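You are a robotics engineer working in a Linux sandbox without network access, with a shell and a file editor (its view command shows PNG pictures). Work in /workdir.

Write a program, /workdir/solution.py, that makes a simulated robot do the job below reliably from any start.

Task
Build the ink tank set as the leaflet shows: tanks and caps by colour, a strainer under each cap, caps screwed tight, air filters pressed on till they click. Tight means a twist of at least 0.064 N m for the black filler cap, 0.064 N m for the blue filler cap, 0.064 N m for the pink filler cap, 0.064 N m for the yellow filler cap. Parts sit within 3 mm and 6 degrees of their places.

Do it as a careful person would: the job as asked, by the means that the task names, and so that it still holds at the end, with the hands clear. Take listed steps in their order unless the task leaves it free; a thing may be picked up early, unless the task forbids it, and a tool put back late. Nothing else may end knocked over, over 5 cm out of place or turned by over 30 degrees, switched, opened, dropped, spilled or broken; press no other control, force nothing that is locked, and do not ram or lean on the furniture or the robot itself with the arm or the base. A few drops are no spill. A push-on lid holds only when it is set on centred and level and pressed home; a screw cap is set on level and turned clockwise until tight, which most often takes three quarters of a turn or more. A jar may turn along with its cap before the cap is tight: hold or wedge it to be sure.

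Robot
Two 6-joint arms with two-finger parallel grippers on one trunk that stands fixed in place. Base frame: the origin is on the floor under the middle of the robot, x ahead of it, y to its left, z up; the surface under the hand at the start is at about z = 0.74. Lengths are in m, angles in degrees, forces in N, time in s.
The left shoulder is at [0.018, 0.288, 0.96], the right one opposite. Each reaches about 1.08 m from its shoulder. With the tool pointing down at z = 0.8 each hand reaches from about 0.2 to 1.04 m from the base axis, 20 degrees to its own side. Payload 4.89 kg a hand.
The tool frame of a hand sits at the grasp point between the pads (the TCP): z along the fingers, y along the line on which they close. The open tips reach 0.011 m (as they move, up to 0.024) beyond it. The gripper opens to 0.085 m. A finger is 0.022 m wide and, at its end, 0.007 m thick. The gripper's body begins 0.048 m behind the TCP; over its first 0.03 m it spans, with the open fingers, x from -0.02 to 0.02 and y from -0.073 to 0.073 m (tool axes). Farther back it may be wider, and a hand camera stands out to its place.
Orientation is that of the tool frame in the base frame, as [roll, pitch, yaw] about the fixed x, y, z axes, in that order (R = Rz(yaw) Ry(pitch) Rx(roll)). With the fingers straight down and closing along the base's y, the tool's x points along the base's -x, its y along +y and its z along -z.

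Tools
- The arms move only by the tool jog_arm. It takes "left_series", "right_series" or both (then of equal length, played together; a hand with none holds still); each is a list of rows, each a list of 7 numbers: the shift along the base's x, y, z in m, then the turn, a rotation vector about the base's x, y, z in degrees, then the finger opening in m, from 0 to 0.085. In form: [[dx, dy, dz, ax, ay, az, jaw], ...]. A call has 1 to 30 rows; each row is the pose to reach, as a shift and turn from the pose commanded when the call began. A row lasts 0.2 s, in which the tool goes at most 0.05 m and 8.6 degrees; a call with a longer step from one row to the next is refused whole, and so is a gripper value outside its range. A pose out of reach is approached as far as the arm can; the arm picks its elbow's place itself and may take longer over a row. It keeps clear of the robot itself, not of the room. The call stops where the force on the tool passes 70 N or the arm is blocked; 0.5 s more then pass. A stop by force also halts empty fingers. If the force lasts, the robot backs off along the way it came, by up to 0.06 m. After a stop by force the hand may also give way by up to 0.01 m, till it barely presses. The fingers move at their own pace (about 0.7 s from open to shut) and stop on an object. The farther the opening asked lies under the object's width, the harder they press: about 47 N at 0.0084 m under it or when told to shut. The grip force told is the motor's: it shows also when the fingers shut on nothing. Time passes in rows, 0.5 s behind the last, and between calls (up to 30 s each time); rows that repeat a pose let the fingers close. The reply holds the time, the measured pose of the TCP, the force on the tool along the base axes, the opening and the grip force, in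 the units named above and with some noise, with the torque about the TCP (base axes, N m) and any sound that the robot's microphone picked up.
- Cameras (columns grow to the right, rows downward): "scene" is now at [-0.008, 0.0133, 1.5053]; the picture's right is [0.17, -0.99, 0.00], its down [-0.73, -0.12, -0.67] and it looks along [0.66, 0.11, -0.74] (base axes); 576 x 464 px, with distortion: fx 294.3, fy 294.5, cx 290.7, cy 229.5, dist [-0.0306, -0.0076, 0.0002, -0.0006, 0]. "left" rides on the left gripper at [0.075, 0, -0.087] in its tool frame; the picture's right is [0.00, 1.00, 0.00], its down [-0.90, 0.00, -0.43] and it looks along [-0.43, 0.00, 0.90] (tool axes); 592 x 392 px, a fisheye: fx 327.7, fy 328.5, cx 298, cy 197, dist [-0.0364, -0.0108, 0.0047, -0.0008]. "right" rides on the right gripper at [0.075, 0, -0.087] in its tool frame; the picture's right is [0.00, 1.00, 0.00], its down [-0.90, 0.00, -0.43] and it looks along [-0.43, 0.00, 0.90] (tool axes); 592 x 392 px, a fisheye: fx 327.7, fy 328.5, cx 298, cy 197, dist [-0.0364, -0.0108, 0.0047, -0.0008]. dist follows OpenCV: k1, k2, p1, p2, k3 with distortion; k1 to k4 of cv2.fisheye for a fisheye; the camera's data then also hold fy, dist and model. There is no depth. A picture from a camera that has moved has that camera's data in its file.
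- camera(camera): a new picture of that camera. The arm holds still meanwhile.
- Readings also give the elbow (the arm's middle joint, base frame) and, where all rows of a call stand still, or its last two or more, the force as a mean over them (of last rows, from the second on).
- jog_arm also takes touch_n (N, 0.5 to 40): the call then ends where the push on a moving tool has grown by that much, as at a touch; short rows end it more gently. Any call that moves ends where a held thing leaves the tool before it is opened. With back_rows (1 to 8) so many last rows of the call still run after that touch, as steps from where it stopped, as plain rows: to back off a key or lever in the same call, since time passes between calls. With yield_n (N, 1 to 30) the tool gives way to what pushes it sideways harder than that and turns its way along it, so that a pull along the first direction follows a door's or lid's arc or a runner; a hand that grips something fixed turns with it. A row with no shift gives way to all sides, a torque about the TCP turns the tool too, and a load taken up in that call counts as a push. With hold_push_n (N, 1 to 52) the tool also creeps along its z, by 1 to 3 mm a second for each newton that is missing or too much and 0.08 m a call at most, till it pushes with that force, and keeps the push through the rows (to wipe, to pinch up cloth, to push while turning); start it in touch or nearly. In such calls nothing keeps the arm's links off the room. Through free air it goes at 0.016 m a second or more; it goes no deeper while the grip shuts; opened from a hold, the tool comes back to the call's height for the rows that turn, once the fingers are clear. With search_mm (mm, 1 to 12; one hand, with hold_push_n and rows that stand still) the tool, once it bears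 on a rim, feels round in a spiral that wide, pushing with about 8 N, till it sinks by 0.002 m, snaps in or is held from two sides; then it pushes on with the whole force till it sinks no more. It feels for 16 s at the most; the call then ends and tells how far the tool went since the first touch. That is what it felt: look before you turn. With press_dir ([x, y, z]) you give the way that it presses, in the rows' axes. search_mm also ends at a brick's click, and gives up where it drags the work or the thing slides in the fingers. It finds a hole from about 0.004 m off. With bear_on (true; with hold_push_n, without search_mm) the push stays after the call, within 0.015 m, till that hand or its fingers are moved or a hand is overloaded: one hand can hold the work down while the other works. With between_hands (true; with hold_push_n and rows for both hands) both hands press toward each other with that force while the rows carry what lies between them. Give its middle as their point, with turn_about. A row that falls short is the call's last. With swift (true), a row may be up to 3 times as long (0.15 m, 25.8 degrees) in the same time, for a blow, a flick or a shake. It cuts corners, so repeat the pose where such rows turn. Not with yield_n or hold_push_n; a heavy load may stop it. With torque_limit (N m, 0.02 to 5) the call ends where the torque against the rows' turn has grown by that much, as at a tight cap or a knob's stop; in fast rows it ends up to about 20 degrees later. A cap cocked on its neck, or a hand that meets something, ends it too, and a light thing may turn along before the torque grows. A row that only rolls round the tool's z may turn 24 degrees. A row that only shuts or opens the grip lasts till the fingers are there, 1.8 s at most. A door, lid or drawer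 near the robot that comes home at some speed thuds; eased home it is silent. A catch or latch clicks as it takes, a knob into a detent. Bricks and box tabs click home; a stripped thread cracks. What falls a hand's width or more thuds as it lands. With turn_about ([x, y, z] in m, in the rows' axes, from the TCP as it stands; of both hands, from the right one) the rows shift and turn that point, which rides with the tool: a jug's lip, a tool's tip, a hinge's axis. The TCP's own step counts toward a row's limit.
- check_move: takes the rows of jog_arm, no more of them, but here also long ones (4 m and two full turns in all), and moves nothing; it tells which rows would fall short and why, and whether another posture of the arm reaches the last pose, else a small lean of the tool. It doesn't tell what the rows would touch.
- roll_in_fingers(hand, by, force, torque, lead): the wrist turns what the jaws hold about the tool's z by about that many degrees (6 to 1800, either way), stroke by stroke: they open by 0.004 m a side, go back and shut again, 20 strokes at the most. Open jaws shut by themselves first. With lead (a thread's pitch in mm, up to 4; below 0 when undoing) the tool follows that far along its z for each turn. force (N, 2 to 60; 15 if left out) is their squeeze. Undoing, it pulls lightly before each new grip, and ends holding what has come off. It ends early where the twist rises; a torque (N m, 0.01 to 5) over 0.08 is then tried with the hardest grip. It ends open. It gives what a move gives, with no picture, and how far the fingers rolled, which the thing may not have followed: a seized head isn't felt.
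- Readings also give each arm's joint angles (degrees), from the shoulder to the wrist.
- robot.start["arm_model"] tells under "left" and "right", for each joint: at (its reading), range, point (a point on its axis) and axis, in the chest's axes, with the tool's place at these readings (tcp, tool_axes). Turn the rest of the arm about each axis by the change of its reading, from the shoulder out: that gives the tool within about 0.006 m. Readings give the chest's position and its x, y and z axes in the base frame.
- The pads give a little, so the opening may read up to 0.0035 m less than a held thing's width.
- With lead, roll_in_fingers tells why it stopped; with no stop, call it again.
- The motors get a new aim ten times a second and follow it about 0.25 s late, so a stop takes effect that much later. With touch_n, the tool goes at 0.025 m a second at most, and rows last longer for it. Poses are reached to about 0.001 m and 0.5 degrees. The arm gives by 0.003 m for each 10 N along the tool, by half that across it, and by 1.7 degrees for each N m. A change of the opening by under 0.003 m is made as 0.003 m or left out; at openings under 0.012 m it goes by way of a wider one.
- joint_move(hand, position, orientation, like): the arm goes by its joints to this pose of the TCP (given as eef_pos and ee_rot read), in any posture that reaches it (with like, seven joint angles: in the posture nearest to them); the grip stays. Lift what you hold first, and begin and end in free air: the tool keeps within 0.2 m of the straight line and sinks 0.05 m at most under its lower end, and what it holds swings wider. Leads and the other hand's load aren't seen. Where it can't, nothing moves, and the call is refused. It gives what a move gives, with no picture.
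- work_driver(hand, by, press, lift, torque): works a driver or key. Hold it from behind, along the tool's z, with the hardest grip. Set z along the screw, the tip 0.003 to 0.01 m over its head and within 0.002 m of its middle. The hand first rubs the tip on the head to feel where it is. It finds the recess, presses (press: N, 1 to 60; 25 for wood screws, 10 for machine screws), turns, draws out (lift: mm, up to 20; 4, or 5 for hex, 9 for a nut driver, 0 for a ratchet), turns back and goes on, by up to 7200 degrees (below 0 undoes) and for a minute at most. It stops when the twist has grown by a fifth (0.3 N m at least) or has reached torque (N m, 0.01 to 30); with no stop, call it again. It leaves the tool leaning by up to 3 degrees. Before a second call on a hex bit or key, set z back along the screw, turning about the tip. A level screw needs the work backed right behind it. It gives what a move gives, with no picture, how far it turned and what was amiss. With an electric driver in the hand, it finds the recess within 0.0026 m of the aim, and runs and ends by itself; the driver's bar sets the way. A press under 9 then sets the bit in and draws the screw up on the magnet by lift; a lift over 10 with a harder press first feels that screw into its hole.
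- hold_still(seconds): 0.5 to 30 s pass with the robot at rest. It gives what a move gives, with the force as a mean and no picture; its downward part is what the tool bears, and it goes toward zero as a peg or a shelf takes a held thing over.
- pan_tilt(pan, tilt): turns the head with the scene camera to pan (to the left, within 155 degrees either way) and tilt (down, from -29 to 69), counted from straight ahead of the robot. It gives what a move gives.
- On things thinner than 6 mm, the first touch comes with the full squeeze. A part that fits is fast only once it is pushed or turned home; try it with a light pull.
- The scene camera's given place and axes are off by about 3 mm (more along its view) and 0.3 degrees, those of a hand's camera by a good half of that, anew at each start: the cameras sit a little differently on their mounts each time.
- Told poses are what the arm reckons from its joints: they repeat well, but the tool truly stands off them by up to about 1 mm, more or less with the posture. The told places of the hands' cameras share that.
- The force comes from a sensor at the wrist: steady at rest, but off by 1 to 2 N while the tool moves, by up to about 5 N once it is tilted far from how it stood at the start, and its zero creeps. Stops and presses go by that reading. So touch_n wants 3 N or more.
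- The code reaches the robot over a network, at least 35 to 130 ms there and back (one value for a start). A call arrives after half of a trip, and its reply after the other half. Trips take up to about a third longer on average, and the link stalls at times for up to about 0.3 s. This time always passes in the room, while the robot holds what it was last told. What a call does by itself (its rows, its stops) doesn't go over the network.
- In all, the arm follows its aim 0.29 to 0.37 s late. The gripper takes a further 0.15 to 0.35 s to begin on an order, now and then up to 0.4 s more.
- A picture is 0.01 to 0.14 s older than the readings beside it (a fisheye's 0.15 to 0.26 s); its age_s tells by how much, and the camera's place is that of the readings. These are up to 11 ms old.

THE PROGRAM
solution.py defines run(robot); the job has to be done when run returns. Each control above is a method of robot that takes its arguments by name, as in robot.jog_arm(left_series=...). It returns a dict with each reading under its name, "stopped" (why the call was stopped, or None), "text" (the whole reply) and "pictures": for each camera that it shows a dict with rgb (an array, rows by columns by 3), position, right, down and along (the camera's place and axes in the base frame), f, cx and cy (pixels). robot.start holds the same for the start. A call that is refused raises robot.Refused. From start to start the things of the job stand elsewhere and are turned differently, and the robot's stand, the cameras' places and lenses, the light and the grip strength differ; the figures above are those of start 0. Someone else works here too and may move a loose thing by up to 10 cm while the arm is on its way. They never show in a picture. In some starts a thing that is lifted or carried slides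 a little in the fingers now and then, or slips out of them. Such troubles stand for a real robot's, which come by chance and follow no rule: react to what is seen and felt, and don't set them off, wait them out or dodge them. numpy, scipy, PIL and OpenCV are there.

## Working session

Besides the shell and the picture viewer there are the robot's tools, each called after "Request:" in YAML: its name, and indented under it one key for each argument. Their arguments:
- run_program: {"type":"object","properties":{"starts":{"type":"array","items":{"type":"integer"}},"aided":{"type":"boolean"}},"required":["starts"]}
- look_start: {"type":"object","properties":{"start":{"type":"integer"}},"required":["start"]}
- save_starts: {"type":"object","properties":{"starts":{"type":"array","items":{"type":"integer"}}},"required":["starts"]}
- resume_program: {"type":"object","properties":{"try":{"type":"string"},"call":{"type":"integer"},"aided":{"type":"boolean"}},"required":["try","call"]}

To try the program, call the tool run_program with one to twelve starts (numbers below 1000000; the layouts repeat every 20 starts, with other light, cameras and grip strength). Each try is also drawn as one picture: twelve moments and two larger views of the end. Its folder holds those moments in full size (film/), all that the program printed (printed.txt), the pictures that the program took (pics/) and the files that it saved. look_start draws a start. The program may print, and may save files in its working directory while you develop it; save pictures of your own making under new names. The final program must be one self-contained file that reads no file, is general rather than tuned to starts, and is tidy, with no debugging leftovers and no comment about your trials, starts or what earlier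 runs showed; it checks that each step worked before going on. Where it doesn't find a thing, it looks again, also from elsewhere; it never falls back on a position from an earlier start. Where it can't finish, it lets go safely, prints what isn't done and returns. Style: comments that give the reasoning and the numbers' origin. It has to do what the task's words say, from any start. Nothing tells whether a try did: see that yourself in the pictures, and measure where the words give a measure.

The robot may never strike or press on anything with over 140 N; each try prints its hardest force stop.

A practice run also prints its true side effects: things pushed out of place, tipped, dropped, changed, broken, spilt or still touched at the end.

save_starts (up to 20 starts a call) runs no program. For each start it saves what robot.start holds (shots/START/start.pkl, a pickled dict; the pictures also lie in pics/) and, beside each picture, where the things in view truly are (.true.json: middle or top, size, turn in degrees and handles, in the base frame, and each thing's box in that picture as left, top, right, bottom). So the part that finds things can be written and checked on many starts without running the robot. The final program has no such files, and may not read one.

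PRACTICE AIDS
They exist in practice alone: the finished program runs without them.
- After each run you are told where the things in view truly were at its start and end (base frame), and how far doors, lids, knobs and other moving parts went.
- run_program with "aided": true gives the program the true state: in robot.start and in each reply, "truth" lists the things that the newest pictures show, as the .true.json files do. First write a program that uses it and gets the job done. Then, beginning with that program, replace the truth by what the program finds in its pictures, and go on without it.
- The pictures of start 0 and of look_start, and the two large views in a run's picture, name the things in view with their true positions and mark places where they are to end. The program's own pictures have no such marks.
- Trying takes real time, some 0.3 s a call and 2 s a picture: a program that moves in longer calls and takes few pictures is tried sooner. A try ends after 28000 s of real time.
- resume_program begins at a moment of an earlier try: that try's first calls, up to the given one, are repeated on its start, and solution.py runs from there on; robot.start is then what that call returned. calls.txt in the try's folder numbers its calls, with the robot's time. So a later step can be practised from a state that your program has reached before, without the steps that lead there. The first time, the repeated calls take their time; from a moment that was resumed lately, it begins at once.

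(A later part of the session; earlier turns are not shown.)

```bash
cd /workdir && sed -n '18,82p;278,345p' runs/014_start30/printed.txt | cut -c1-170
```

```text
    at leaflet (919.0 324.9 740.0) y-82.9 l30.0
    at holder (601.3 258.6 740.0) y11.4 l0.0
    at cover plate (818.2 542.1 752.1) y-104.0 l0.0
    at yellow tank (680.4 575.2 740.0) y-82.2 l0.0
    at pink tank (759.4 710.3 740.0) y146.3 l0.1
    at blue tank (600.9 481.3 740.0) y-71.7 l0.1
    at black tank None
    at strainer rack (733.8 26.2 740.0) y85.0 l0.0
    at yellow cap (667.7 32.3 740.0) y0.0 l0.0
    at pink cap (512.9 154.2 740.0) y-0.0 l0.0
    at blue cap (609.2 48.2 740.0) y0.0 l0.0
    at black cap (551.6 68.3 740.0) y0.0 l0.0
    at strainer (736.3 55.7 740.0) y0.0 l0.0
    at strainer (727.1 -49.8 740.0) y-0.0 l0.0
    at strainer (862.9 76.3 740.0) y0.0 l0.0
    at strainer (799.1 325.5 740.0) y0.0 l0.0
    at air filter (646.7 -119.3 740.0) y0.0 l0.0
    at air filter (656.1 -63.0 740.0) y0.0 l0.0
    at air filter (631.2 158.0 740.0) y-0.0 l0.0
    at air filter (676.1 101.5 740.0) y0.0 l0.0
    at plate stand (818.2 542.1 740.0) y-104.0 l0.0
>> install ['black tank', 0] cpu 51
>> calibrate ['left'] cpu 51
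  #16 r141 t58 l travel<calibrate n17  -> (601.1 259.0 879.2) y-102.8 l0.1 F[1.8 0.4 0. ] Tz0.010 w85.2/85.0 g0 
  #17 l cam look<calibrate r142
    fit confirm<sight<calibrate 0.29/369 [-0.48 -1.16  0.01 -0.01  0.   -0.46] (601.1 257.4 740.0) y11.0 l0.0
>> locate [''] cpu 51
    at holder (612.2 269.6 740.0) y11.0 l0.0
  #18 r145 t61 l spin<calibrate n5  -> (600.9 259.0 879.3) y-2.8 l0.1 F[0.3 1.  0.3] Tz0.000 w85.2/85.0 g0 
  #19 r145 t62 l calibrate n2  -> (601.0 259.0 879.3) y-3.0 l0.1 F[0.7 0.9 0.7] Tz0.010 w85.2/85.0 g0 
  #20 l cam look<calibrate r146
    fit confirm<sight<calibrate 0.30/390 [ 0.14 -3.99  0.12 -0.09 -0.02 -0.13] (613.1 265.7 740.1) y10.8 l0.1
>> locate [''] cpu 52
    at holder (601.0 262.6 740.0) y11.4 l0.0
  #21 r148 t64 l spin<calibrate n5  -> (601.3 259.0 879.1) y97.2 l0.0 F[0.6 0.6 0.2] Tz0.010 w85.2/85.0 g0 
  #22 r149 t65 l calibrate n2  -> (601.3 258.9 879.3) y97.1 l0.0 F[0.6 0.7 0.2] Tz0.010 w85.2/85.0 g0 
  #23 l cam look<calibrate r150
    fit confirm<sight<calibrate 0.82/494 [ 4.99 -3.77  0.44 -0.02  0.03 -0.46] (606.6 259.9 740.4) y10.9 l0.0
    fit calibrate 0.73/1256 [-0.38  4.18  0.06 -0.04  0.02  0.12] (605.5 263.9 740.1) y11.1 l0.0
    mount [0.00016, -0.90138, -0.43303, 0.0721, 1.0, 0.00029, -0.00024, 0.00087, 0.00034, -0.43303, 0.90138, -0.08525]
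>> find ['black tank'] cpu 53
>> survey [] cpu 53
  #24 r152 t70 l travel<survey<find n16  -> (729.8 549.7 1099.8) y-0.2 l21.2 F[ 1.1 -0.6 -0.9] Tz-0.030 w85.2/85.0 g0 
  #25 l cam look<look<survey r153
  #26 r154 t72 l travel<survey<find n7  -> (559.9 549.9 1060.1) y-0.0 l9.9 F[ 1.7 -0.1  0.8] Tz0.010 w85.2/85.0 g0 
  #27 l cam look<look<survey r155
  #28 r156 t73 l travel<survey<find n4  -> (469.8 599.8 1079.8) y-0.1 l0.1 F[1.2 0.3 0.7] Tz-0.010 w85.2/85.0 g0 
  #29 r158 t76 r travel<survey<find n12  -> (559.8 -249.5 1060.0) y0.1 l10.0 F[-0.2  0.   0.5] Tz-0.010 w85.2/85.0 g0 
  #30 r cam look<look<survey r158
  #31 r160 t79 r travel<survey<find n7  -> (730.1 -249.6 1099.8) y0.1 l21.0 F[-0.1  0.   0.7] Tz-0.030 w85.2/85.0 g0 
  #32 r cam look<look<survey r160
  #33 r162 t82 r travel<survey<find n11  -> (469.6 -599.6 1079.7) y-0.0 l0.2 F[-0.8  0.4  0.4] Tz-0.010 w85.2/85.0 g0 
  #34 r164 t85 l travel<survey<find n14  -> (559.5 119.9 1059.6) y-0.1 l10.0 F[ 1.7 -0.1  0. ] Tz0.010 w85.2/85.0 g0 
  #35 l cam look<look<survey r165
  #36 r166 t87 l travel<survey<find n7  -> (716.5 126.4 1099.8) y-0.0 l20.9 F[ 1.1 -0.2 -0.4] Tz-0.020 w85.2/85.0 g0 
  #37 l cam look<look<survey r167
>> locate [''] cpu 53
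    at leaflet (919.0 324.9 740.0) y-82.9 l30.0
    at holder (605.5 264.2 740.0) y11.3 l0.0
    at cover plate (822.1 542.7 752.0) y-104.0 l0.0
    at yellow tank (684.8 575.7 740.0) y-81.6 l0.0
    at pink tank (763.5 709.6 740.0) y146.8 l0.1
    at blue tank (604.3 479.6 740.0) y-71.7 l0.1
    at black tank (647.0 668.2 740.0) y-119.0 l0.1
    at strainer rack (738.6 29.4 740.0) y85.3 l0.0
  #152 l cam look<look<view_set r517
    fit confirm<sight<view_set 0.76/960 [ 0.21  0.01  0.35 -0.27 -0.25 -0.1 ] (606.1 264.1 740.4) y11.0 l0.4
    fit inspect 1.00/61 [-0.54  0.66  0.38 -0.06 -0.03  0.  ] (531.9 239.2 823.4) y11.0 l0.1
>> install ['strainer', 1] cpu 173
>> pick ['strainer', ''] cpu 173
  #153 r519 t371 l travel<pick<fetch n9  -> (865.7 77.0 892.1) y-14.9 l0.4 F[1.3 0.1 0.6] Tz-0.010 w32.4/32.2 g0 
  #154 r522 t376 l travel<pick<fetch n20 {'touch_n': 6} -> (865.5 77.7 798.7) y-15.0 l0.0 F[1.7 0.  0.1] Tz-0.010 w32.4/32.2 g0 
  #155 l cam look<pick<fetch r522
    fit confirm<sight<pick 0.00/0 [0. 0. 0. 0. 0. 0.] (866.2 77.7 740.0) y0.0 l0.0
>> locate [''] cpu 173
    at strainer (874.0 179.8 746.2) y-105.0 l78.1
Again, since the strainer isn't where it was
>> free_hands [] cpu 174
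  #156 r525 t378 l set_jaw<let_go<free_hands n3  -> (865.6 77.7 798.8) y-15.0 l0.0 F[ 1.3 -0.1  0. ] Tz-0.010 w44.4/44.4 g0 
  #157 r525 t380 l rise<free_hands n4  -> (866.1 78.0 890.3) y-15.0 l0.0 F[ 0.9 -0.1 -0.3] Tz-0.010 w44.4/44.4 g0 
>> relocate ['strainer'] cpu 174
Again, since no hand can get at the strainer
>> free_hands [] cpu 174
>> relocate ['strainer'] cpu 174
Again, since no hand can get at the strainer
>> free_hands [] cpu 174
>> relocate ['strainer'] cpu 174
>> pick ['strainer', ''] cpu 174
  #158 r527 t383 l travel<pick<relocate n12  -> (869.9 151.2 893.7) y-98.4 l23.0 F[ 0.4 -0.2 -0.1] Tz-0.030 w32.4/32.2 g0 
  #159 r529 t388 l travel<pick<relocate n21 {'touch_n': 6} -> (870.6 151.0 797.3) y-98.4 l23.0 F[ 1.3 -0.6  1.9] Tz0.040 w32.4/32.2 g0 
  #160 l cam look<pick<relocate r530
    fit confirm<sight<pick 0.67/128 [ 0.01 -0.08  0.72 -0.67  0.07  0.  ] (873.8 179.2 746.3) y-105.0 l78.2
  #161 r531 t389 l pick<relocate<fetch n1  -> (871.0 149.8 797.8) y-97.9 l23.5 F[ 1.3 -0.3  1.1] Tz0.030 w32.4/32.2 g0 
  #162 r532 t391 l pick<relocate<fetch n7 {'touch_n': 5} -> (870.6 149.7 770.0) y-97.8 l23.5 F[ 1.6 -1.1  0.3] Tz0.070 w32.4/32.2 g0 
  #163 r533 t393 l set_jaw<pick<relocate n3  -> (870.6 149.8 769.9) y-97.9 l23.5 F[ 1.6 -0.7  0.1] Tz0.060 w20.4/16.0 g20 
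  #164 l cam look<pick<relocate r534
    fit fit_in_fingers<pick<relocate 0.70/76 [ 0.61  0.08 -0.43 -0.    3.14  0.  ] (874.1 179.4 745.7) y-107.7 l81.3
  #165 r535 t394 l pick<relocate<fetch n3  -> (870.9 150.0 797.5) y-97.8 l23.5 F[2.1 0.2 0.4] Tz0.060 w20.4/16.0 g20 
    held (18.1 0.0 33.5) [ 0.1 54.8 -0.1] ref (17.7 0.0 34.1) [ 0.2 57.9 -0.1]
>> set_down ['left'] cpu 175
  #166 r539 t399 l travel<set_down<relocate n19  -> (642.2 385.5 898.6) y9.8 l22.9 F[ 2.4 -0.6 -0.2] Tz-0.060 w20.4/16.0 g19 
  #167 l cam look<look<set_down r540
    fit fit_in_fingers<look<set_down 0.58/77 [ 1.12  0.17 -0.19 -0.02  0.79  0.  ] (613.0 380.6 872.9) y8.9 l81.6
  #168 r541 t400 l travel<set_down<relocate n2  -> (642.3 385.4 898.5) y9.8 l22.9 F[ 2.  -0.7  0.1] Tz-0.060 w20.4/16.0 g19 
  #169 r545 t406 l travel<set_down<relocate n25 {'touch_n': 6} -> (642.5 385.8 779.8) y9.8 l22.9 F[ 1.5 -0.7  0. ] Tz-0.050 w20.4/16.0 g19 
  #170 r548 t409 l set_down<relocate<fetch n15 {'touch_n': 4} -> (642.8 385.7 770.7) y9.8 l22.9 F[ 2.  -0.7  0.8] Tz-0.040 w20.4/16.0 g20 ['stopped in row 11 (left hand']
  #171 r548 t410 l set_jaw<let_go<set_down n3  -> (642.8 385.7 770.7) y9.8 l22.9 F[ 2.2 -1.  -0.2] Tz-0.070 w32.4/32.4 g0 
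  #172 r549 t412 l rise<set_down<relocate n5  -> (641.8 385.8 894.3) y9.8 l23.4 F[ 1.6 -0.8 -0.4] Tz-0.090 w32.4/32.4 g0 
>> relocate ['strainer'] cpu 175
>> pick ['strainer', ''] cpu 175
  #173 r550 t414 l travel<pick<relocate n2  -> (642.2 385.8 894.1) y10.3 l23.0 F[ 1.3 -1.5  0.3] Tz-0.110 w32.4/32.2 g0 
  #174 r552 t418 l travel<pick<relocate n21 {'touch_n': 6} -> (641.8 385.5 797.6) y10.3 l23.0 F[ 1.7 -1.3 -0.4] Tz-0.090 w32.4/32.2 g0 
  #175 l cam look<pick<relocate r553
    fit confirm<sight<pick 0.67/128 [-0.01 -0.7   1.33 -1.26  0.05  0.  ] (614.3 380.2 746.6) y10.0 l78.0
  #176 r554 t419 l pick<relocate<fetch n1  -> (643.0 386.1 797.7) y11.3 l23.3 F[ 1.2 -1.2 -0.5] Tz-0.070 w32.4/32.2 g0 
  #177 r555 t422 l pick<relocate<fetch n7 {'touch_n': 5} -> (642.8 386.3 770.2) y11.3 l23.3 F[ 1.3 -0.8 -0.3] Tz-0.050 w32.4/32.2 g0 
  #178 r556 t423 l set_jaw<pick<relocate n3  -> (642.8 386.3 770.2) y11.3 l23.3 F[ 1.6 -0.4 -0.3] Tz-0.040 w19.9/16.0 g19 
  #179 l cam look<pick<relocate r557
    fit fit_in_fingers<pick<relocate 0.71/75 [-0.19  0.04 -0.48  0.04  2.08 -0.  ] (613.8 380.4 746.7) y9.7 l80.1
  #180 r558 t425 l pick<relocate<fetch n3  -> (642.7 386.1 798.2) y11.3 l23.3 F[ 2.2 -1.2 -0.9] Tz-0.100 w19.9/16.0 g19 
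    held (17.8 0.0 33.4) [-0.1 54.7 -0.1] ref (17.9 0.1 33.3) [-0.1 56.8 -0.1]
>> set_down ['left'] cpu 175
  #181 r559 t427 l travel<set_down<relocate n6  -> (641.7 385.3 897.8) y9.7 l23.4 F[ 1.8 -0.4  0.2] Tz-0.030 w19.9/16.0 g20 
  #182 l cam look<look<set_down r560
    fit fit_in_fingers<look<set_down 0.59/75 [ 0.42  0.02 -0.19 -0.    0.6   0.  ] (612.4 380.3 873.9) y9.8 l80.8
  #183 r561 t428 l travel<set_down<relocate n2  -> (641.7 385.3 897.8) y9.8 l23.3 F[ 2.  -0.2 -0.2] Tz-0.020 w19.9/16.0 g20 
  #184 r566 t434 l travel<set_down<relocate n25 {'touch_n': 6} -> (642.7 385.6 780.6) y9.8 l23.3 F[ 1.5 -1.4 -0.3] Tz-0.080 w19.9/16.0 g19 
  #185 r568 t437 l set_down<relocate<fetch n16 {'touch_n': 4} -> (642.7 385.8 770.2) y9.8 l23.3 F[ 2.  -1.   0.9] Tz-0.060 w19.9/16.0 g20 ['stopped in row 12 (left hand']
  #186 r569 t438 l set_jaw<let_go<set_down n3  -> (642.7 385.8 770.2) y9.8 l23.3 F[ 1.8 -1.  -0.1] Tz-0.060 w32.4/31.9 g0 
  #187 r570 t440 l rise<set_down<relocate n5  -> (641.6 386.1 894.0) y9.8 l23.3 F[ 1.1 -0.5  0.3] Tz-0.070 w32.4/31.9 g0 
>> relocate ['strainer'] cpu 175
>> pick ['strainer', ''] cpu 176
  #188 r570 t441 l travel<pick<relocate n2  -> (642.0 385.8 894.7) y9.8 l22.9 F[ 1.9 -0.9  0. ] Tz-0.070 w32.4/32.2 g0 
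```

View /workdir/runs/014_start30/film.png

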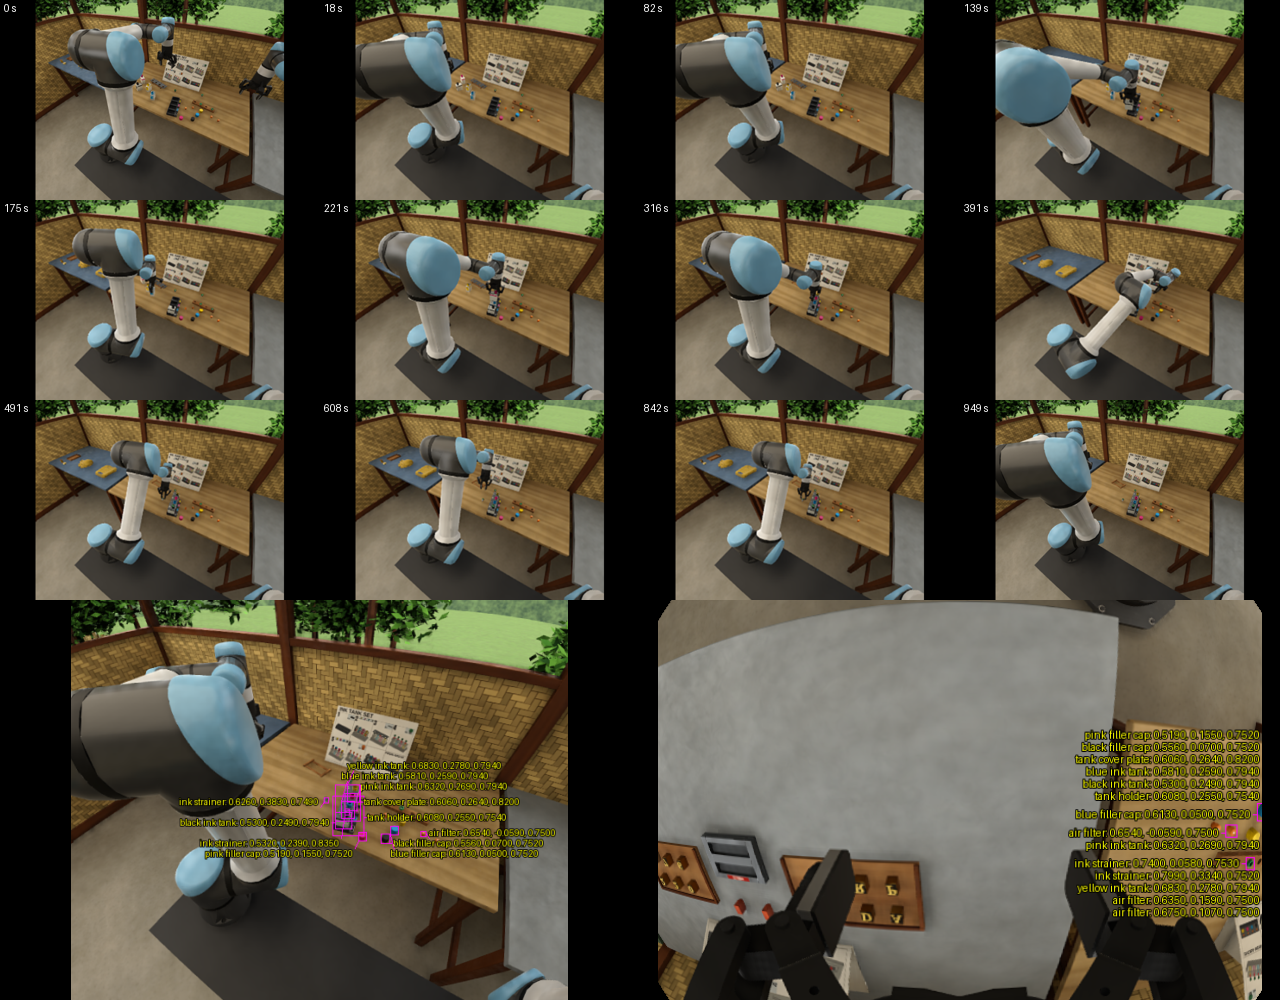

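```bash
cd /workdir && sed -n '76,100p;132,262p' runs/014_start31/printed.txt | cut -c1-165
```

```text
>> inspect ['left', 'black tank'] cpu 53
  #39 r179 t101 l travel<view_set<inspect n15  -> (775.5 249.7 885.6) y71.8 l0.1 F[-0.2 -0.4  0.2] Tz0.000 w68.0/68.2 g0 
  #40 l cam look<look<view_set r180
    fit confirm<sight<view_set 0.85/559 [-0.36  0.07 -0.03 -0.21  0.1  -0.19] (695.2 255.1 740.0) y161.8 l0.2
    fit inspect 0.95/207 [-0.16  0.25  0.01 -0.    0.23  0.07] (769.3 230.5 748.0) y161.9 l0.2
>> install ['blue tank', 1] cpu 53
>> pick ['blue tank', ''] cpu 53
  #41 r181 t104 l travel<pick<fetch n8  -> (465.9 296.8 884.5) y52.4 l0.4 F[-0.4 -0.3 -0.2] Tz0.000 w68.0/68.0 g0 
  #42 r182 t106 l travel<pick<fetch n6 {'touch_n': 6} -> (466.6 296.7 862.0) y52.2 l0.1 F[-0.2 -0.4  0.5] Tz0.020 w68.0/68.0 g0 
  #43 l cam look<pick<fetch r183
    fit confirm<sight<pick 0.96/293 [-0.29 -3.3  -0.1   0.03  0.08  0.84] (469.1 294.7 739.9) y53.1 l0.1
  #44 r184 t107 l pick<fetch n1  -> (469.1 295.3 861.7) y53.2 l0.1 F[ 0.4 -0.8  0.1] Tz0.010 w68.0/68.0 g0 
  #45 r186 t110 l pick<fetch n14 {'touch_n': 5} -> (468.7 295.2 806.7) y53.2 l0.1 F[-0.2 -0.1 -0.1] Tz0.020 w68.0/68.0 g0 
  #46 r187 t112 l set_jaw<pick<fetch n3  -> (468.6 295.2 806.8) y53.2 l0.1 F[-0.4 -0.5  0.3] Tz0.020 w56.2/50.0 g20 
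  #47 l cam look<pick<fetch r188
    fit fit_in_fingers<pick<fetch 0.96/183 [-0.03  0.36 -0.81 -0.1   0.7   0.01] (468.3 295.3 739.1) y53.1 l0.8
  #48 r190 t114 l pick<fetch n5  -> (469.1 295.1 861.9) y53.2 l0.1 F[-0.3 -0.3 -1.1] Tz-0.010 w56.2/50.0 g20 
    held (-0.1 0.5 66.9) [-0.1 -0.   0.1] ref (0.0 0.4 67.7) [0.  0.7 0.1]
>> insert ['left', 'blue tank', '', 1] cpu 53
  #49 r194 t118 l travel<view_set<insert n18  -> (663.5 266.0 934.6) y161.8 l0.1 F[-0.5 -0.6 -0.9] Tz0.010 w56.2/50.0 g20 
  #50 l cam look<look<view_set r194
    fit fit_in_fingers<look<view_set 0.71/182 [-0.09 -0.01  0.48 -0.02 -0.23  0.01] (663.4 265.5 867.4) y161.8 l0.5
    fit confirm<sight<view_set 0.85/283 [-0.16 -0.66  0.12 -0.36 -0.15 -0.22] (695.5 255.7 740.1) y161.6 l0.4
  #51 r196 t120 l travel<insert n3  -> (720.5 247.6 935.2) y161.8 l0.1 F[-0.7 -0.5 -0.8] Tz0.000 w56.2/50.0 g20 
  #52 r200 t125 l travel<insert n21 {'touch_n': 6} -> (720.5 248.1 838.8) y161.8 l0.1 F[-0.9 -0.9  0.2] Tz0.010 w56.2/50.0 g20 
  #84 r279 t193 l insert n3  -> (720.2 248.9 837.5) y161.5 l0.7 F[-0.9 -3.9  0.1] Tz0.020 w56.2/50.0 g21 
  #85 r284 t197 l insert n24 {'touch_n': 4} -> (721.8 249.8 821.6) y161.6 l0.9 F[-3.  -1.7  1.3] Tz0.060 w56.2/50.0 g20 ['stopped in row 17 (left hand']
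  #86 r287 t199 l insert n4  -> (723.0 246.4 838.3) y161.6 l0.8 F[-1.5  2.7 -0.5] Tz-0.020 w56.2/50.0 g20 
  #87 r293 t203 l insert n24 {'touch_n': 4} -> (723.3 245.7 821.7) y161.5 l0.8 F[-0.4  2.4 -0.1] Tz-0.060 w56.2/50.0 g20 ['stopped in row 17 (left hand']
  #88 r295 t204 l insert n4  -> (724.4 246.5 838.2) y161.6 l0.3 F[-2.4 -1.1 -0.7] Tz0.010 w56.2/50.0 g20 
  #89 r300 t208 l insert n24 {'touch_n': 4} -> (724.5 246.9 821.5) y161.6 l0.4 F[ 0.2 -0.6 -0.5] Tz0.030 w56.2/50.0 g21 ['stopped in row 18 (left hand']
Again, since the blue tank doesn't go in
>> free_hands [] cpu 53
>> set_down ['left'] cpu 53
  #90 r306 t214 l travel<set_down<free_hands n25  -> (504.4 310.8 935.1) y3.2 l0.4 F[ 0.5 -0.1 -0.5] Tz0.010 w56.2/50.0 g21 
  #91 l cam look<look<set_down r307
    fit fit_in_fingers<look<set_down 0.91/202 [-0.43  0.   -6.51 -0.05  0.13  0.03] (503.3 311.3 860.9) y3.2 l1.2
    SLIDE blue tank (-0.1 0.5 66.9) [-0.1 -0.   0.1] -> (0.4 0.5 73.4) [-0.   0.1  0. ]
  #92 r308 t215 l travel<set_down<free_hands n2  -> (504.3 311.0 941.0) y3.2 l0.4 F[ 0.  -0.2 -0.6] Tz-0.010 w56.2/50.0 g20 
  #93 r313 t221 l travel<set_down<free_hands n25 {'touch_n': 6} -> (503.9 310.6 823.5) y3.2 l0.2 F[-0.1 -0.3  0.2] Tz0.010 w56.2/50.0 g20 
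  #94 r316 t224 l set_down<free_hands n16 {'touch_n': 4} -> (504.0 311.2 813.5) y3.2 l0.2 F[0.1 0.1 1.2] Tz0.000 w56.2/50.0 g20 ['stopped in row 12 (left hand']
  #95 r317 t226 l set_jaw<let_go<set_down n3  -> (504.0 311.2 813.5) y3.2 l0.2 F[0.4 0.  1. ] Tz0.000 w68.0/68.2 g0 
  #96 r318 t227 l rise<set_down<free_hands n3  -> (504.0 311.1 885.7) y3.2 l0.3 F[ 0.1 -0.2 -0.2] Tz-0.010 w68.0/68.2 g0 
>> pick ['blue tank', ''] cpu 54
  #97 r318 t228 l travel<pick<fetch n2  -> (504.1 311.0 885.6) y3.2 l0.2 F[-0.2 -0.5  0.1] Tz-0.010 w68.0/68.0 g0 
  #98 r319 t230 l travel<pick<fetch n6 {'touch_n': 6} -> (503.6 310.8 862.5) y3.2 l0.3 F[ 0.9 -0.5  0.2] Tz0.010 w68.0/68.0 g0 
  #99 l cam look<pick<fetch r320
    fit confirm<sight<pick 0.99/293 [-0.04  0.34 -0.11 -0.11  0.15  0.31] (503.5 311.4 739.9) y3.4 l0.2
  #100 r321 t231 l pick<fetch n1  -> (503.7 312.0 861.9) y3.2 l0.6 F[-0.2 -0.6  0.2] Tz0.010 w68.0/68.0 g0 
  #101 r323 t235 l pick<fetch n15 {'touch_n': 5} -> (503.8 311.6 806.0) y3.2 l0.5 F[ 0.4 -0.2  0. ] Tz0.010 w68.0/68.0 g0 
  #102 r325 t237 l set_jaw<pick<fetch n3  -> (503.8 311.6 806.1) y3.2 l0.6 F[ 0.6 -0.1  0.1] Tz0.010 w56.2/50.0 g20 
  #103 l cam look<pick<fetch r325
    fit fit_in_fingers<pick<fetch 0.93/179 [ 0.66  0.33 -0.45 -0.13  0.21 -0.11] (504.1 311.8 739.4) y3.3 l0.4
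  #104 r327 t238 l pick<fetch n5  -> (503.3 311.6 862.2) y3.6 l0.3 F[ 0.2  0.2 -1.1] Tz-0.030 w56.2/50.0 g20 
    held (-0.7 0.8 66.2) [-0.3 -0.2 -0.1] ref (-0.8 0.6 66.6) [-0.2 -0.  -0.1]
>> insert ['left', 'blue tank', '', 1] cpu 54
  #105 r332 t244 l travel<view_set<insert n24  -> (663.7 267.0 934.2) y161.4 l0.4 F[ 0.2 -0.8 -1. ] Tz0.000 w56.2/50.0 g20 
  #106 l cam look<look<view_set r332
    fit fit_in_fingers<look<view_set 0.68/179 [-0.27  0.02 -0.01  0.03  0.16 -0.04] (663.5 266.5 867.5) y161.4 l0.5
    fit confirm<sight<view_set 0.88/277 [-4.77 -0.96  0.1  -0.25 -0.02 -0.04] (700.3 255.1 740.1) y161.5 l0.2
  #107 r334 t245 l travel<insert n3  -> (725.1 246.7 934.8) y161.4 l0.4 F[-0.3 -0.9 -0.8] Tz-0.010 w56.2/50.0 g20 
  #108 r338 t250 l travel<insert n21 {'touch_n': 6} -> (725.7 247.1 838.2) y161.4 l0.4 F[ 0.5  0.  -0.3] Tz0.010 w56.2/50.0 g20 
  #109 r343 t256 l insert n25 {'touch_n': 4} -> (725.4 246.9 814.3) y161.4 l0.3 F[ 0.4 -0.2  0.4] Tz0.030 w56.2/50.0 g20 ['stopped in row 23 (left hand']
  #110 r344 t257 l set_jaw<let_go<insert n3  -> (725.4 246.9 814.3) y161.4 l0.3 F[ 0.6  0.4 -0.3] Tz0.010 w68.0/68.2 g0 
  #111 r345 t258 l rise<insert n3  -> (725.1 247.7 885.5) y161.4 l0.4 F[ 0.7  0.  -0.3] Tz-0.010 w68.0/68.2 g0 
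>> inspect ['left', 'blue tank'] cpu 54
  #112 r347 t262 l travel<view_set<inspect n15  -> (731.2 266.3 885.5) y71.7 l0.3 F[ 0.6 -0.8 -0.5] Tz0.010 w68.0/68.2 g0 
  #113 l cam look<look<view_set r347
    fit confirm<sight<view_set 0.78/690 [-0.18  0.39 -0.1   0.14  0.06  0.17] (700.4 254.7 739.9) y161.7 l0.2
    fit inspect 0.98/246 [-0.12 -0.43 -0.31 -0.01  0.14 -0.07] (725.3 246.9 747.7) y161.6 l0.1
>> install ['pink tank', 2] cpu 54
>> pick ['pink tank', ''] cpu 54
  #114 r349 t266 l travel<pick<fetch n12  -> (698.6 692.1 885.0) y-14.1 l0.4 F[ 0.1 -0.7  0.1] Tz0.000 w68.0/68.0 g0 
  #115 r353 t268 l travel<pick<fetch n6 {'touch_n': 6} -> (699.5 692.0 862.3) y-14.0 l0.4 F[ 0.1 -0.3 -0.2] Tz0.010 w68.0/68.0 g0 
  #116 l cam look<pick<fetch r354
    fit confirm<sight<pick 1.00/292 [ 3.47 -1.54 -0.2  -0.1   0.01 -0.08] (701.7 689.5 739.8) y-14.1 l0.3
  #117 r354 t268 l pick<fetch n1  -> (702.3 689.5 862.4) y-14.0 l0.4 F[ 0.1 -0.3 -0.1] Tz-0.010 w68.0/68.0 g0 
  #118 r356 t272 l pick<fetch n15 {'touch_n': 5} -> (702.6 689.5 806.0) y-14.0 l0.3 F[-0.8  0.1  0.6] Tz0.010 w68.0/68.0 g0 
  #119 r357 t274 l set_jaw<pick<fetch n3  -> (702.6 689.5 806.1) y-14.0 l0.3 F[-0.8 -0.2  1. ] Tz0.010 w56.2/50.0 g20 
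  #120 l cam look<pick<fetch r358
    fit fit_in_fingers<pick<fetch 0.95/180 [ 0.17  0.39 -0.46 -0.05  0.49 -0.05] (702.0 689.9 739.3) y-14.1 l0.8
  #121 r359 t276 l pick<fetch n5  -> (701.9 688.9 860.1) y-14.0 l0.3 F[ 0.4 -0.2 -0.6] Tz-0.010 w50.0/50.0 g0 ['stopped in row 5 (left hand): the held thing left the
Again, since the pink tank slipped out of the fingers
>> free_hands [] cpu 54
  #122 r360 t277 l set_jaw<let_go<free_hands n3  -> (702.0 689.0 859.8) y-14.0 l0.3 F[ 0.   0.  -0.7] Tz-0.010 w61.9/62.0 g0 
  #123 r360 t278 l rise<free_hands n2  -> (702.0 689.1 886.3) y-14.0 l0.3 F[ 0.   0.  -0.7] Tz-0.010 w61.9/62.0 g0 
>> find ['pink tank'] cpu 54
  #124 r362 t282 l travel<find<fetch n10  -> (701.5 689.5 1000.2) y33.6 l14.9 F[-0.4  0.  -0.4] Tz0.010 w85.0/85.0 g0 
  #125 l cam look<look<find r363
>> locate [''] cpu 54
    at pink tank (701.8 688.9 740.0) y-14.2 l0.0
>> pick ['pink tank', ''] cpu 56
  #126 r367 t286 l travel<pick<fetch n8  -> (701.8 688.8 885.0) y-14.3 l0.2 F[ 0.3 -0.2  0.5] Tz0.010 w68.0/68.0 g0 
  #127 r368 t288 l travel<pick<fetch n6 {'touch_n': 6} -> (701.1 689.2 862.2) y-14.2 l0.1 F[ 0.8 -0.8  0.4] Tz0.010 w68.0/68.0 g0 
  #128 l cam look<pick<fetch r368
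    fit confirm<sight<pick 0.98/293 [ 0.25  0.73 -0.09 -0.09  0.09  0.17] (702.2 689.5 739.9) y-14.0 l0.2
  #129 r369 t289 l pick<fetch n1  -> (702.3 689.5 862.4) y-14.2 l0.1 F[ 0.  -0.5  0.3] Tz0.000 w68.0/68.0 g0 
  #130 r371 t293 l pick<fetch n15 {'touch_n': 5} -> (702.7 689.6 805.7) y-13.7 l0.4 F[ 0.4 -0.6  0.1] Tz0.010 w68.0/68.0 g0 
  #131 r372 t295 l set_jaw<pick<fetch n3  -> (702.8 689.6 805.8) y-13.8 l0.5 F[ 0.7 -0.6  0.3] Tz0.010 w56.2/50.0 g20 
  #132 l cam look<pick<fetch r373
    fit fit_in_fingers<pick<fetch 0.96/181 [-0.28  0.39 -0.56 -0.02  0.59  0.05] (702.1 690.0 739.3) y-14.0 l0.7
  #133 r374 t297 l pick<fetch n5  -> (702.4 689.3 861.8) y-13.7 l0.4 F[ 0.2 -0.5 -1.2] Tz-0.010 w56.2/50.0 g21 
    held (-0.0 0.5 65.9) [-0.1 -0.4  0.2] ref (0.2 0.5 66.5) [-0.1  0.2  0.2]
>> insert ['left', 'pink tank', '', 2] cpu 56
  #134 r375 t298 l travel<view_set<insert n26  -> (694.6 652.4 933.7) y2.3 l0.2 F[-0.1  0.3 -0.1] Tz0.000 w50.4/50.0 g0 ['heard: thud', 'stopped in row 5 (left hand)
Again, since the pink tank slipped out of the fingers
>> free_hands [] cpu 56
  #135 r376 t300 l set_jaw<let_go<free_hands n3  -> (694.6 652.2 933.7) y2.3 l0.3 F[-0.1  0.2 -0.4] Tz-0.010 w62.3/62.4 g0 
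  #136 r377 t300 l rise<free_hands n1  -> (694.6 652.2 933.6) y2.3 l0.3 F[ 0.   0.8 -0.4] Tz0.000 w62.3/62.4 g0 
>> find ['pink tank'] cpu 56
  #137 r378 t303 l travel<find<fetch n8  -> (694.9 652.7 1000.1) y31.6 l14.9 F[-0.1  0.5 -1. ] Tz0.020 w85.3/85.0 g0 
  #138 l cam look<look<find r379
>> locate [''] cpu 56
    at pink tank (779.0 613.2 758.0) y-90.4 l90.0
>> relocate ['pink tank'] cpu 58
>> pick ['pink tank', ''] cpu 58
  #139 r384 t310 l travel<pick<relocate n20  -> (830.9 607.4 887.7) y173.5 l45.2 F[-1.6 -0.8 -0.4] Tz0.080 w68.4/68.0 g0 
  #140 r386 t314 l travel<pick<relocate n17 {'touch_n': 6} -> (830.4 607.4 808.3) y173.5 l45.2 F[-1.4 -1.4 -0.9] Tz0.160 w68.4/68.0 g0 
  #141 l cam look<pick<relocate r387
    fit confirm<sight<pick 0.97/120 [ 0.03 -0.34 -0.4  -0.08 -0.01 -0.  ] (778.5 612.9 758.0) y-67.2 l90.0
  #142 r387 t315 l pick<relocate<fetch n1  -> (830.8 606.6 807.5) y173.5 l45.2 F[-1.8 -1.  -1.2] Tz0.120 w68.4/68.0 g0 
  #143 r389 t318 l pick<relocate<fetch n12 {'touch_n': 5} -> (830.3 606.8 763.3) y173.5 l45.3 F[-1.3 -0.3  0.5] Tz0.040 w68.4/68.0 g0 
  #144 r390 t321 l set_jaw<pick<relocate n3  -> (830.1 606.9 765.6) y173.4 l44.9 F[-1.2 -1.   1.6] Tz0.090 w56.9/50.0 g27 
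  #145 l cam look<pick<relocate r391
    fit fit_in_fingers<pick<relocate 0.97/92 [ 0.99 -0.26  0.59  0.09 -1.7  -0.02] (779.1 612.4 757.0) y-7.9 l88.3
  #146 r393 t322 l pick<relocate<fetch n4  -> (830.2 607.0 805.8) y173.4 l45.1 F[-1.6 -0.7 -0.7] Tz0.060 w56.2/50.0 g23 
    held (-41.6 0.5 -30.7) [-166.2   -0.    69. ] ref (-42.4 0.4 -30.1) [-165.1   -0.    71.5]
>> set_down ['left'] cpu 58
  #147 r399 t328 l travel<set_down<relocate n26  -> (452.5 290.2 894.0) y0.7 l44.7 F[-0.2 -0.2  0.1] Tz-0.030 w56.2/50.0 g22 
  #148 l cam look<look<set_down r400
    fit fit_in_fingers<look<set_down 0.97/92 [ 1.27 -0.13  0.55  0.01 -0.23 -0.03] (503.3 291.4 884.3) y-174.5 l88.3
  #149 r401 t329 l travel<set_down<relocate n2  -> (452.6 290.3 893.9) y0.7 l44.7 F[ 0.  -0.1  0. ] Tz-0.020 w56.2/50.0 g22 
  #150 r407 t335 l travel<set_down<relocate n25 {'touch_n': 6} -> (451.8 290.2 776.0) y0.7 l44.7 F[-0.6  1.1  0.6] Tz0.120 w56.2/50.0 g22 
  #151 r409 t338 l set_down<relocate<fetch n16 {'touch_n': 4} -> (452.3 290.5 766.6) y0.8 l44.7 F[-0.5 -0.1  1.3] Tz0.000 w56.2/50.0 g22 ['stopped in row 10 (left ha
  #152 r410 t339 l set_jaw<let_go<set_down n3  -> (452.3 290.4 766.6) y0.8 l44.7 F[-0.3  0.   0.2] Tz0.000 w68.0/68.2 g0 
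  #153 r411 t341 l rise<set_down<relocate n5  -> (452.7 290.5 888.4) y0.8 l44.5 F[-0.7  0.1 -0.1] Tz-0.010 w68.0/68.2 g0 
>> relocate ['pink tank'] cpu 58
>> pick ['pink tank', ''] cpu 58
  #154 r411 t342 l travel<pick<relocate n2  -> (451.8 289.9 887.8) y0.4 l45.2 F[-0.6  0.3  0.4] Tz0.020 w68.0/68.0 g0 
  #155 r413 t346 l travel<pick<relocate n17 {'touch_n': 6} -> (451.8 290.0 808.1) y0.4 l45.2 F[-1.2  0.6  1.1] Tz0.070 w68.0/68.0 g0 
  #156 l cam look<pick<relocate r414
    fit confirm<sight<pick 0.98/119 [ 0.05 -0.38 -0.41 -0.33  0.   -0.01] (503.9 291.4 757.9) y69.2 l90.0
  #157 r415 t347 l pick<relocate<fetch n1  -> (451.8 290.0 808.2) y0.9 l45.2 F[-0.6  0.7  1.2] Tz0.080 w68.0/68.0 g0 
  #158 r417 t350 l pick<relocate<fetch n12 {'touch_n': 5} -> (451.5 290.8 763.4) y0.9 l45.2 F[-0.5  0.3 -0.1] Tz0.040 w68.0/68.0 g0 
  #159 r419 t353 l set_jaw<pick<relocate n3  -> (452.0 290.5 765.1) y1.0 l44.8 F[-1.7  0.2  4.7] Tz0.020 w56.5/50.0 g23 
  #160 l cam look<pick<relocate r420
    fit fit_in_fingers<pick<relocate 0.95/92 [ 0.66 -0.24  0.29  0.01 -1.02 -0.1 ] (503.7 291.6 757.3) y174.9 l89.0
  #161 r421 t355 l pick<relocate<fetch n4  -> (451.7 290.6 808.3) y0.9 l44.9 F[-0.7  0.3 -0.9] Tz0.020 w56.2/50.0 g21 
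    held (-41.6 0.2 -31.3) [166.2   0.2 -69.2] ref (-42.2 0.2 -30.9) [165.5   0.1 -70.6]
>> set_down ['left'] cpu 58
  #162 r423 t356 l travel<set_down<relocate n5  -> (451.9 290.5 892.9) y0.4 l44.8 F[-0.2  1.  -1. ] Tz0.080 w56.2/50.0 g21 
  #163 l cam look<look<set_down r424
    fit fit_in_fingers<look<set_down 0.96/91 [ 1.64 -0.19  0.27 -0.01 -0.25 -0.05] (503.3 291.2 883.5) y179.6 l88.7
  #164 r425 t358 l travel<set_down<relocate n2  -> (451.9 290.5 892.9) y0.4 l44.8 F[-0.6  1.1 -0.9] Tz0.100 w56.2/50.0 g22 
  #165 r430 t363 l travel<set_down<relocate n25 {'touch_n': 6} -> (451.5 290.7 775.0) y0.4 l44.8 F[-0.8  0.3  0.9] Tz0.040 w56.2/50.0 g21 
  #166 r433 t366 l set_down<relocate<fetch n15 {'touch_n': 4} -> (451.5 290.8 766.1) y0.5 l44.5 F[-1.1  0.3  0.1] Tz0.040 w56.2/50.0 g22 ['stopped in row 11 (left ha
```

```bash
cd /workdir && sed -n '124,142p;180,200p' runs/014_start32/printed.txt | cut -c1-165; echo; sed -n '176,196p' runs/014_start33/printed.txt | cut -c1-165; sed -n '850,866p' runs/014_start31/printed.txt | cut -c1-165
```

```text
  #59 r209 t138 l travel<pick<fetch n6 {'touch_n': 6} -> (602.1 551.8 862.2) y-39.9 l0.1 F[-0.5  0.1  0.4] Tz0.010 w68.1/68.0 g0 
  #60 l cam look<pick<fetch r210
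    fit confirm<sight<pick 0.99/292 [-0.21  0.32 -0.23 -0.05 -0.03  0.27] (602.2 552.7 739.8) y-39.7 l0.1
  #61 r210 t139 l pick<fetch n1  -> (602.1 552.7 862.2) y-39.9 l0.1 F[-0.4  0.   0.3] Tz0.010 w68.1/68.0 g0 
  #62 r212 t143 l pick<fetch n15 {'touch_n': 5} -> (602.0 552.8 805.9) y-39.9 l0.1 F[ 0.  -0.1  0.2] Tz0.020 w68.1/68.0 g0 
  #63 r213 t145 l set_jaw<pick<fetch n3  -> (602.0 552.8 806.1) y-39.4 l0.1 F[0.1 0.3 0.5] Tz0.010 w55.9/50.0 g28 
  #64 l cam look<pick<fetch r214
    fit fit_in_fingers<pick<fetch 0.96/177 [ 0.15 -0.   -0.76  0.08  0.59  0.  ] (602.2 552.4 739.0) y-39.7 l0.6
  #65 r216 t147 l pick<fetch n5  -> (602.2 552.8 862.0) y-39.4 l0.1 F[-0.6 -0.6 -0.4] Tz-0.010 w55.9/50.0 g28 
    held (-0.3 -0.1 66.3) [0.  0.1 0.3] ref (-0.3 -0.0 67.1) [-0.1  0.7  0.3]
>> insert ['left', 'pink tank', '', 2] cpu 55
  #66 r219 t150 l travel<view_set<insert n16  -> (636.9 44.1 934.2) y-88.5 l0.1 F[-0.2  0.4 -0.1] Tz-0.010 w55.9/50.0 g27 
  #67 l cam look<look<view_set r220
    fit fit_in_fingers<look<view_set 0.88/196 [-0.27 -0.02 -6.62  0.03  0.47 -0.01] (636.9 44.0 860.5) y-88.8 l1.1
    SLIDE pink tank (-0.3 -0.1 66.3) [0.  0.1 0.3] -> (0.0 -0.1 73.0) [-0.   0.6  0.3]
    fit confirm<sight<view_set 0.87/344 [-0.37  0.25  0.04 -0.18 -0.12  0.05] (634.8 130.4 740.0) y-88.8 l0.2
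  #68 r221 t152 l travel<insert n3  -> (635.5 104.6 940.8) y-88.5 l0.5 F[-0.6 -0.4 -0.4] Tz0.000 w55.9/50.0 g28 
  #69 r225 t157 l travel<insert n21 {'touch_n': 6} -> (635.5 105.0 845.0) y-88.5 l0.5 F[-0.1  0.3 -0.3] Tz0.000 w55.9/50.0 g28 
  #70 r230 t162 l insert n25 {'touch_n': 4} -> (635.6 104.7 820.4) y-88.5 l0.4 F[0.2 0.1 0. ] Tz0.010 w55.9/50.0 g27 ['stopped in row 25 (left hand']
  #92 r265 t207 l travel<pick<fetch n11  -> (804.7 460.3 885.4) y80.1 l0.4 F[-0.6  0.   0.1] Tz0.020 w68.1/67.0 g0 
  #93 r267 t212 l travel<pick<fetch n21 {'touch_n': 6} -> (805.2 460.0 787.4) y80.0 l0.3 F[-0.5  0.1  0. ] Tz0.010 w68.1/67.0 g0 
  #94 l cam look<pick<fetch r269
    fit confirm<sight<pick 0.89/351 [-0.04 -0.86 -0.14  0.02  0.18 -0.08] (804.1 460.2 751.8) y-99.8 l0.1
  #95 r269 t213 l pick<fetch n1  -> (804.0 460.8 787.7) y80.0 l0.2 F[-0.3  0.5  0.1] Tz0.010 w68.1/67.0 g0 
  #96 r271 t215 l pick<fetch n5 {'touch_n': 5} -> (804.3 460.8 769.0) y80.0 l0.2 F[ 0.5  0.  -0.1] Tz0.000 w68.1/67.0 g0 
  #97 r273 t217 l set_jaw<pick<fetch n3  -> (804.4 460.8 769.2) y80.6 l0.2 F[0.3 0.  1. ] Tz0.010 w54.9/49.0 g28 
  #98 l cam look<pick<fetch r274
    fit fit_in_fingers<pick<fetch 0.84/301 [-0.07  0.02 -0.24  0.03  0.22  0.1 ] (804.3 460.3 751.6) y-99.7 l0.3
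  #99 r275 t218 l pick<fetch n2  -> (804.3 459.6 787.6) y80.6 l0.3 F[-0.2  0.  -1. ] Tz-0.020 w54.9/49.0 g28 
    held (0.8 -0.0 17.4) [  -0.2    0.2 -179.7] ref (0.6 -0.0 17.6) [   0.2    0.2 -179.7]
>> insert ['left', 'cover plate', '', ''] cpu 56
  #100 r280 t222 l travel<view_set<insert n15  -> (563.9 129.3 889.4) y91.6 l0.1 F[ 0.1  0.2 -0.4] Tz-0.010 w54.9/49.0 g28 
  #101 l cam look<look<view_set r280
    fit fit_in_fingers<look<view_set 0.51/305 [ 0.14 -0.07 -2.84 -0.03 -2.1   0.09] (563.9 128.6 869.0) y-88.6 l2.1
    SLIDE cover plate (0.8 -0.0 17.4) [  -0.2    0.2 -179.7] -> (0.9 0.0 20.2) [  -3.5    0.1 -179.8]
    fit confirm<sight<view_set 0.92/523 [ 0.52 -0.11  0.08 -0.34  0.12  0.01] (634.4 129.6 740.1) y-88.8 l0.4
  #102 r282 t223 l travel<insert n3  -> (634.8 130.0 890.2) y91.2 l2.2 F[-0.2  0.  -0.1] Tz0.000 w54.9/49.0 g28 
  #103 r284 t225 l travel<insert n7 {'touch_n': 6} -> (634.3 129.8 864.2) y91.1 l2.1 F[-0.2  0.3 -0.3] Tz0.020 w54.9/49.0 g27 
  #104 r289 t231 l insert n24 {'touch_n': 4} -> (634.8 129.5 838.2) y91.1 l1.9 F[0.  0.1 0.6] Tz0.020 w54.9/49.0 g28 ['stopped in row 24 (left hand']
  #105 r291 t232 l set_jaw<let_go<insert n3  -> (634.7 129.5 838.5) y91.5 l2.2 F[-0.1 -0.2  0.4] Tz0.000 w66.8/66.9 g0 

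  #101 r293 t230 l travel<pick<fetch n21 {'touch_n': 6} -> (710.5 532.3 787.2) y90.7 l0.1 F[-0.3  0.3 -0.3] Tz0.020 w67.9/67.0 g0 
  #102 l cam look<pick<fetch r294
    fit confirm<sight<pick 0.95/347 [ 2.97 -1.03  0.15 -0.01  0.1   0.09] (709.4 529.8 752.1) y-89.2 l0.1
  #103 r295 t232 l pick<fetch n1  -> (709.1 529.8 787.3) y90.7 l0.1 F[-0.1  0.5 -0.1] Tz0.010 w67.9/67.0 g0 
  #104 r295 t233 l pick<fetch n5 {'touch_n': 5} -> (709.5 529.8 769.2) y90.7 l0.2 F[ 0.1 -0.2 -0.1] Tz0.020 w67.9/67.0 g0 
  #105 r297 t236 l set_jaw<pick<fetch n3  -> (709.5 529.8 769.4) y90.7 l0.2 F[ 0.  -0.3  0. ] Tz0.020 w55.2/49.0 g29 
  #106 l cam look<pick<fetch r298
    fit fit_in_fingers<pick<fetch 0.91/306 [ 0.07 -0.58  0.27  0.02  0.14  0.05] (708.9 529.7 752.4) y-89.2 l0.2
  #107 r300 t237 l pick<fetch n2  -> (709.5 529.9 787.5) y90.7 l0.2 F[-0.6 -0.1 -1.1] Tz0.000 w55.2/49.0 g28 
    held (-0.2 0.6 17.3) [ -0.5  -0.1 179.9] ref (0.0 0.6 17.0) [ -0.7  -0.2 179.9]
>> insert ['left', 'cover plate', '', ''] cpu 55
  #108 r306 t243 l travel<view_set<insert n30  -> (722.4 183.8 889.5) y-115.3 l0.1 F[-0.4  0.6 -0.9] Tz0.010 w54.7/49.0 g29 
  #109 r307 t244 l travel<view_set<insert n1  -> (722.5 183.9 889.4) y-115.8 l0.1 F[-0.7  0.5 -0.5] Tz0.010 w54.7/49.0 g29 
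  #110 l cam look<look<view_set r308
    fit fit_in_fingers<look<view_set 0.51/301 [-0.02  0.11 -4.01  0.09 -0.94  0.08] (723.0 183.7 868.4) y64.4 l0.6
    SLIDE cover plate (-0.2 0.6 17.3) [ -0.5  -0.1 179.9] -> (-0.2 0.5 21.3) [  1.   -0.3 179.8]
    fit confirm<sight<view_set 0.87/516 [-0.19  0.67 -0.16 -0.01  0.    0.07] (659.2 213.6 739.8) y64.6 l0.0
  #111 r310 t246 l travel<insert n3  -> (658.7 213.9 889.6) y-115.7 l0.6 F[ 0.   0.5 -0.1] Tz0.010 w54.7/49.0 g29 
  #112 r312 t248 l travel<insert n6 {'touch_n': 6} -> (659.1 213.9 865.6) y-115.8 l0.6 F[ 0.  -0.3 -0.9] Tz0.020 w54.7/49.0 g29 
  #113 r317 t253 l insert n24 {'touch_n': 4} -> (659.2 214.3 837.7) y-115.8 l0.6 F[-0.6  0.1  1.3] Tz0.010 w54.7/49.0 g29 
  #114 r319 t255 l set_jaw<let_go<insert n3  -> (659.2 214.4 837.7) y-115.8 l0.6 F[-0.6  0.   0.1] Tz0.020 w66.7/66.7 g0 
  #560 r1345 t1135 l travel<insert n2  -> (768.3 211.7 899.3) y72.1 l0.4 F[-0.8  0.1  0.5] Tz0.010 w17.6/10.2 g24 
  #561 r1348 t1137 l travel<insert n8 {'touch_n': 6} -> (768.1 211.8 867.1) y72.1 l0.3 F[-0.3 -0.1 -1.1] Tz0.030 w17.6/10.2 g24 
  #562 r1354 t1140 l insert n13 {'touch_n': 4} -> (767.9 211.7 856.8) y72.1 l0.3 F[-0.2 -0.2  1.1] Tz0.030 w17.6/10.2 g24 ['stopped in row 11 (left hand']
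  #563 r1357 t1142 l set_jaw<let_go<insert n3  -> (767.9 211.7 856.8) y72.1 l0.3 F[-0.2 -0.4  0.6] Tz0.040 w29.2/29.6 g0 
  #564 r1357 t1143 l rise<insert n2  -> (768.1 211.7 891.9) y71.6 l0.4 F[-0.5 -0.3 -1.3] Tz0.010 w29.2/29.6 g0 
>> feel ['left', '', ''] cpu 71
  #565 r1358 t1144 l travel<feel<click n2  -> (767.8 212.6 892.1) y71.6 l0.4 F[-0.5 -0.4 -1.1] Tz0.010 w0.0/0.0 g30 
  #566 r1360 t1146 l travel<feel<click n4 {'touch_n': 6} -> (767.8 212.5 877.8) y71.6 l0.3 F[-0.6 -0.4 -0.9] Tz0.020 w0.0/0.0 g30 
  #567 r1365 t1149 l feel<click n12 {'touch_n': 4} -> (767.7 212.7 869.0) y71.6 l0.3 F[-1.2 -0.3  1. ] Tz0.020 w0.0/0.0 g31 ['stopped in row 11 (left hand']
  #568 r1372 t1150 l feel<click n5 {'hold_push_n': 18} -> (768.2 212.2 868.4) y71.6 l0.8 F[-1.7 -0.8 17.1] Tz0.030 w0.0/0.0 g31 
  #569 r1377 t1152 l feel<click n5 {'hold_push_n': 28} -> (769.3 212.1 868.1) y71.6 l0.5 F[-2.9 -0.9 28. ] Tz0.040 w0.0/0.0 g31 
  #570 r1384 t1154 l feel<click n5 {'hold_push_n': 38} -> (769.5 211.8 866.9) y71.6 l0.6 F[-5.7 -0.3 38. ] Tz0.050 w0.0/0.0 g31 ['heard: snap']
  #571 r1388 t1155 l rise<feel<click n2  -> (767.8 212.8 883.5) y71.6 l0.1 F[-0.4 -0.9 -1.7] Tz0.010 w0.0/0.0 g30 
Again, since the left hand didn't get there: out of reach
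>> free_hands [] cpu 71
  #572 r1389 t1157 l set_jaw<let_go<free_hands n3  -> (767.7 212.7 884.0) y71.6 l0.1 F[-0.6 -0.8 -1.5] Tz0.010 w11.9/12.0 g0 
  #573 r1390 t1158 l rise<free_hands n1  -> (767.6 212.9 892.0) y71.6 l0.1 F[-0.4 -0.4 -1.6] Tz0.010 w11.9/12.0 g0 
```

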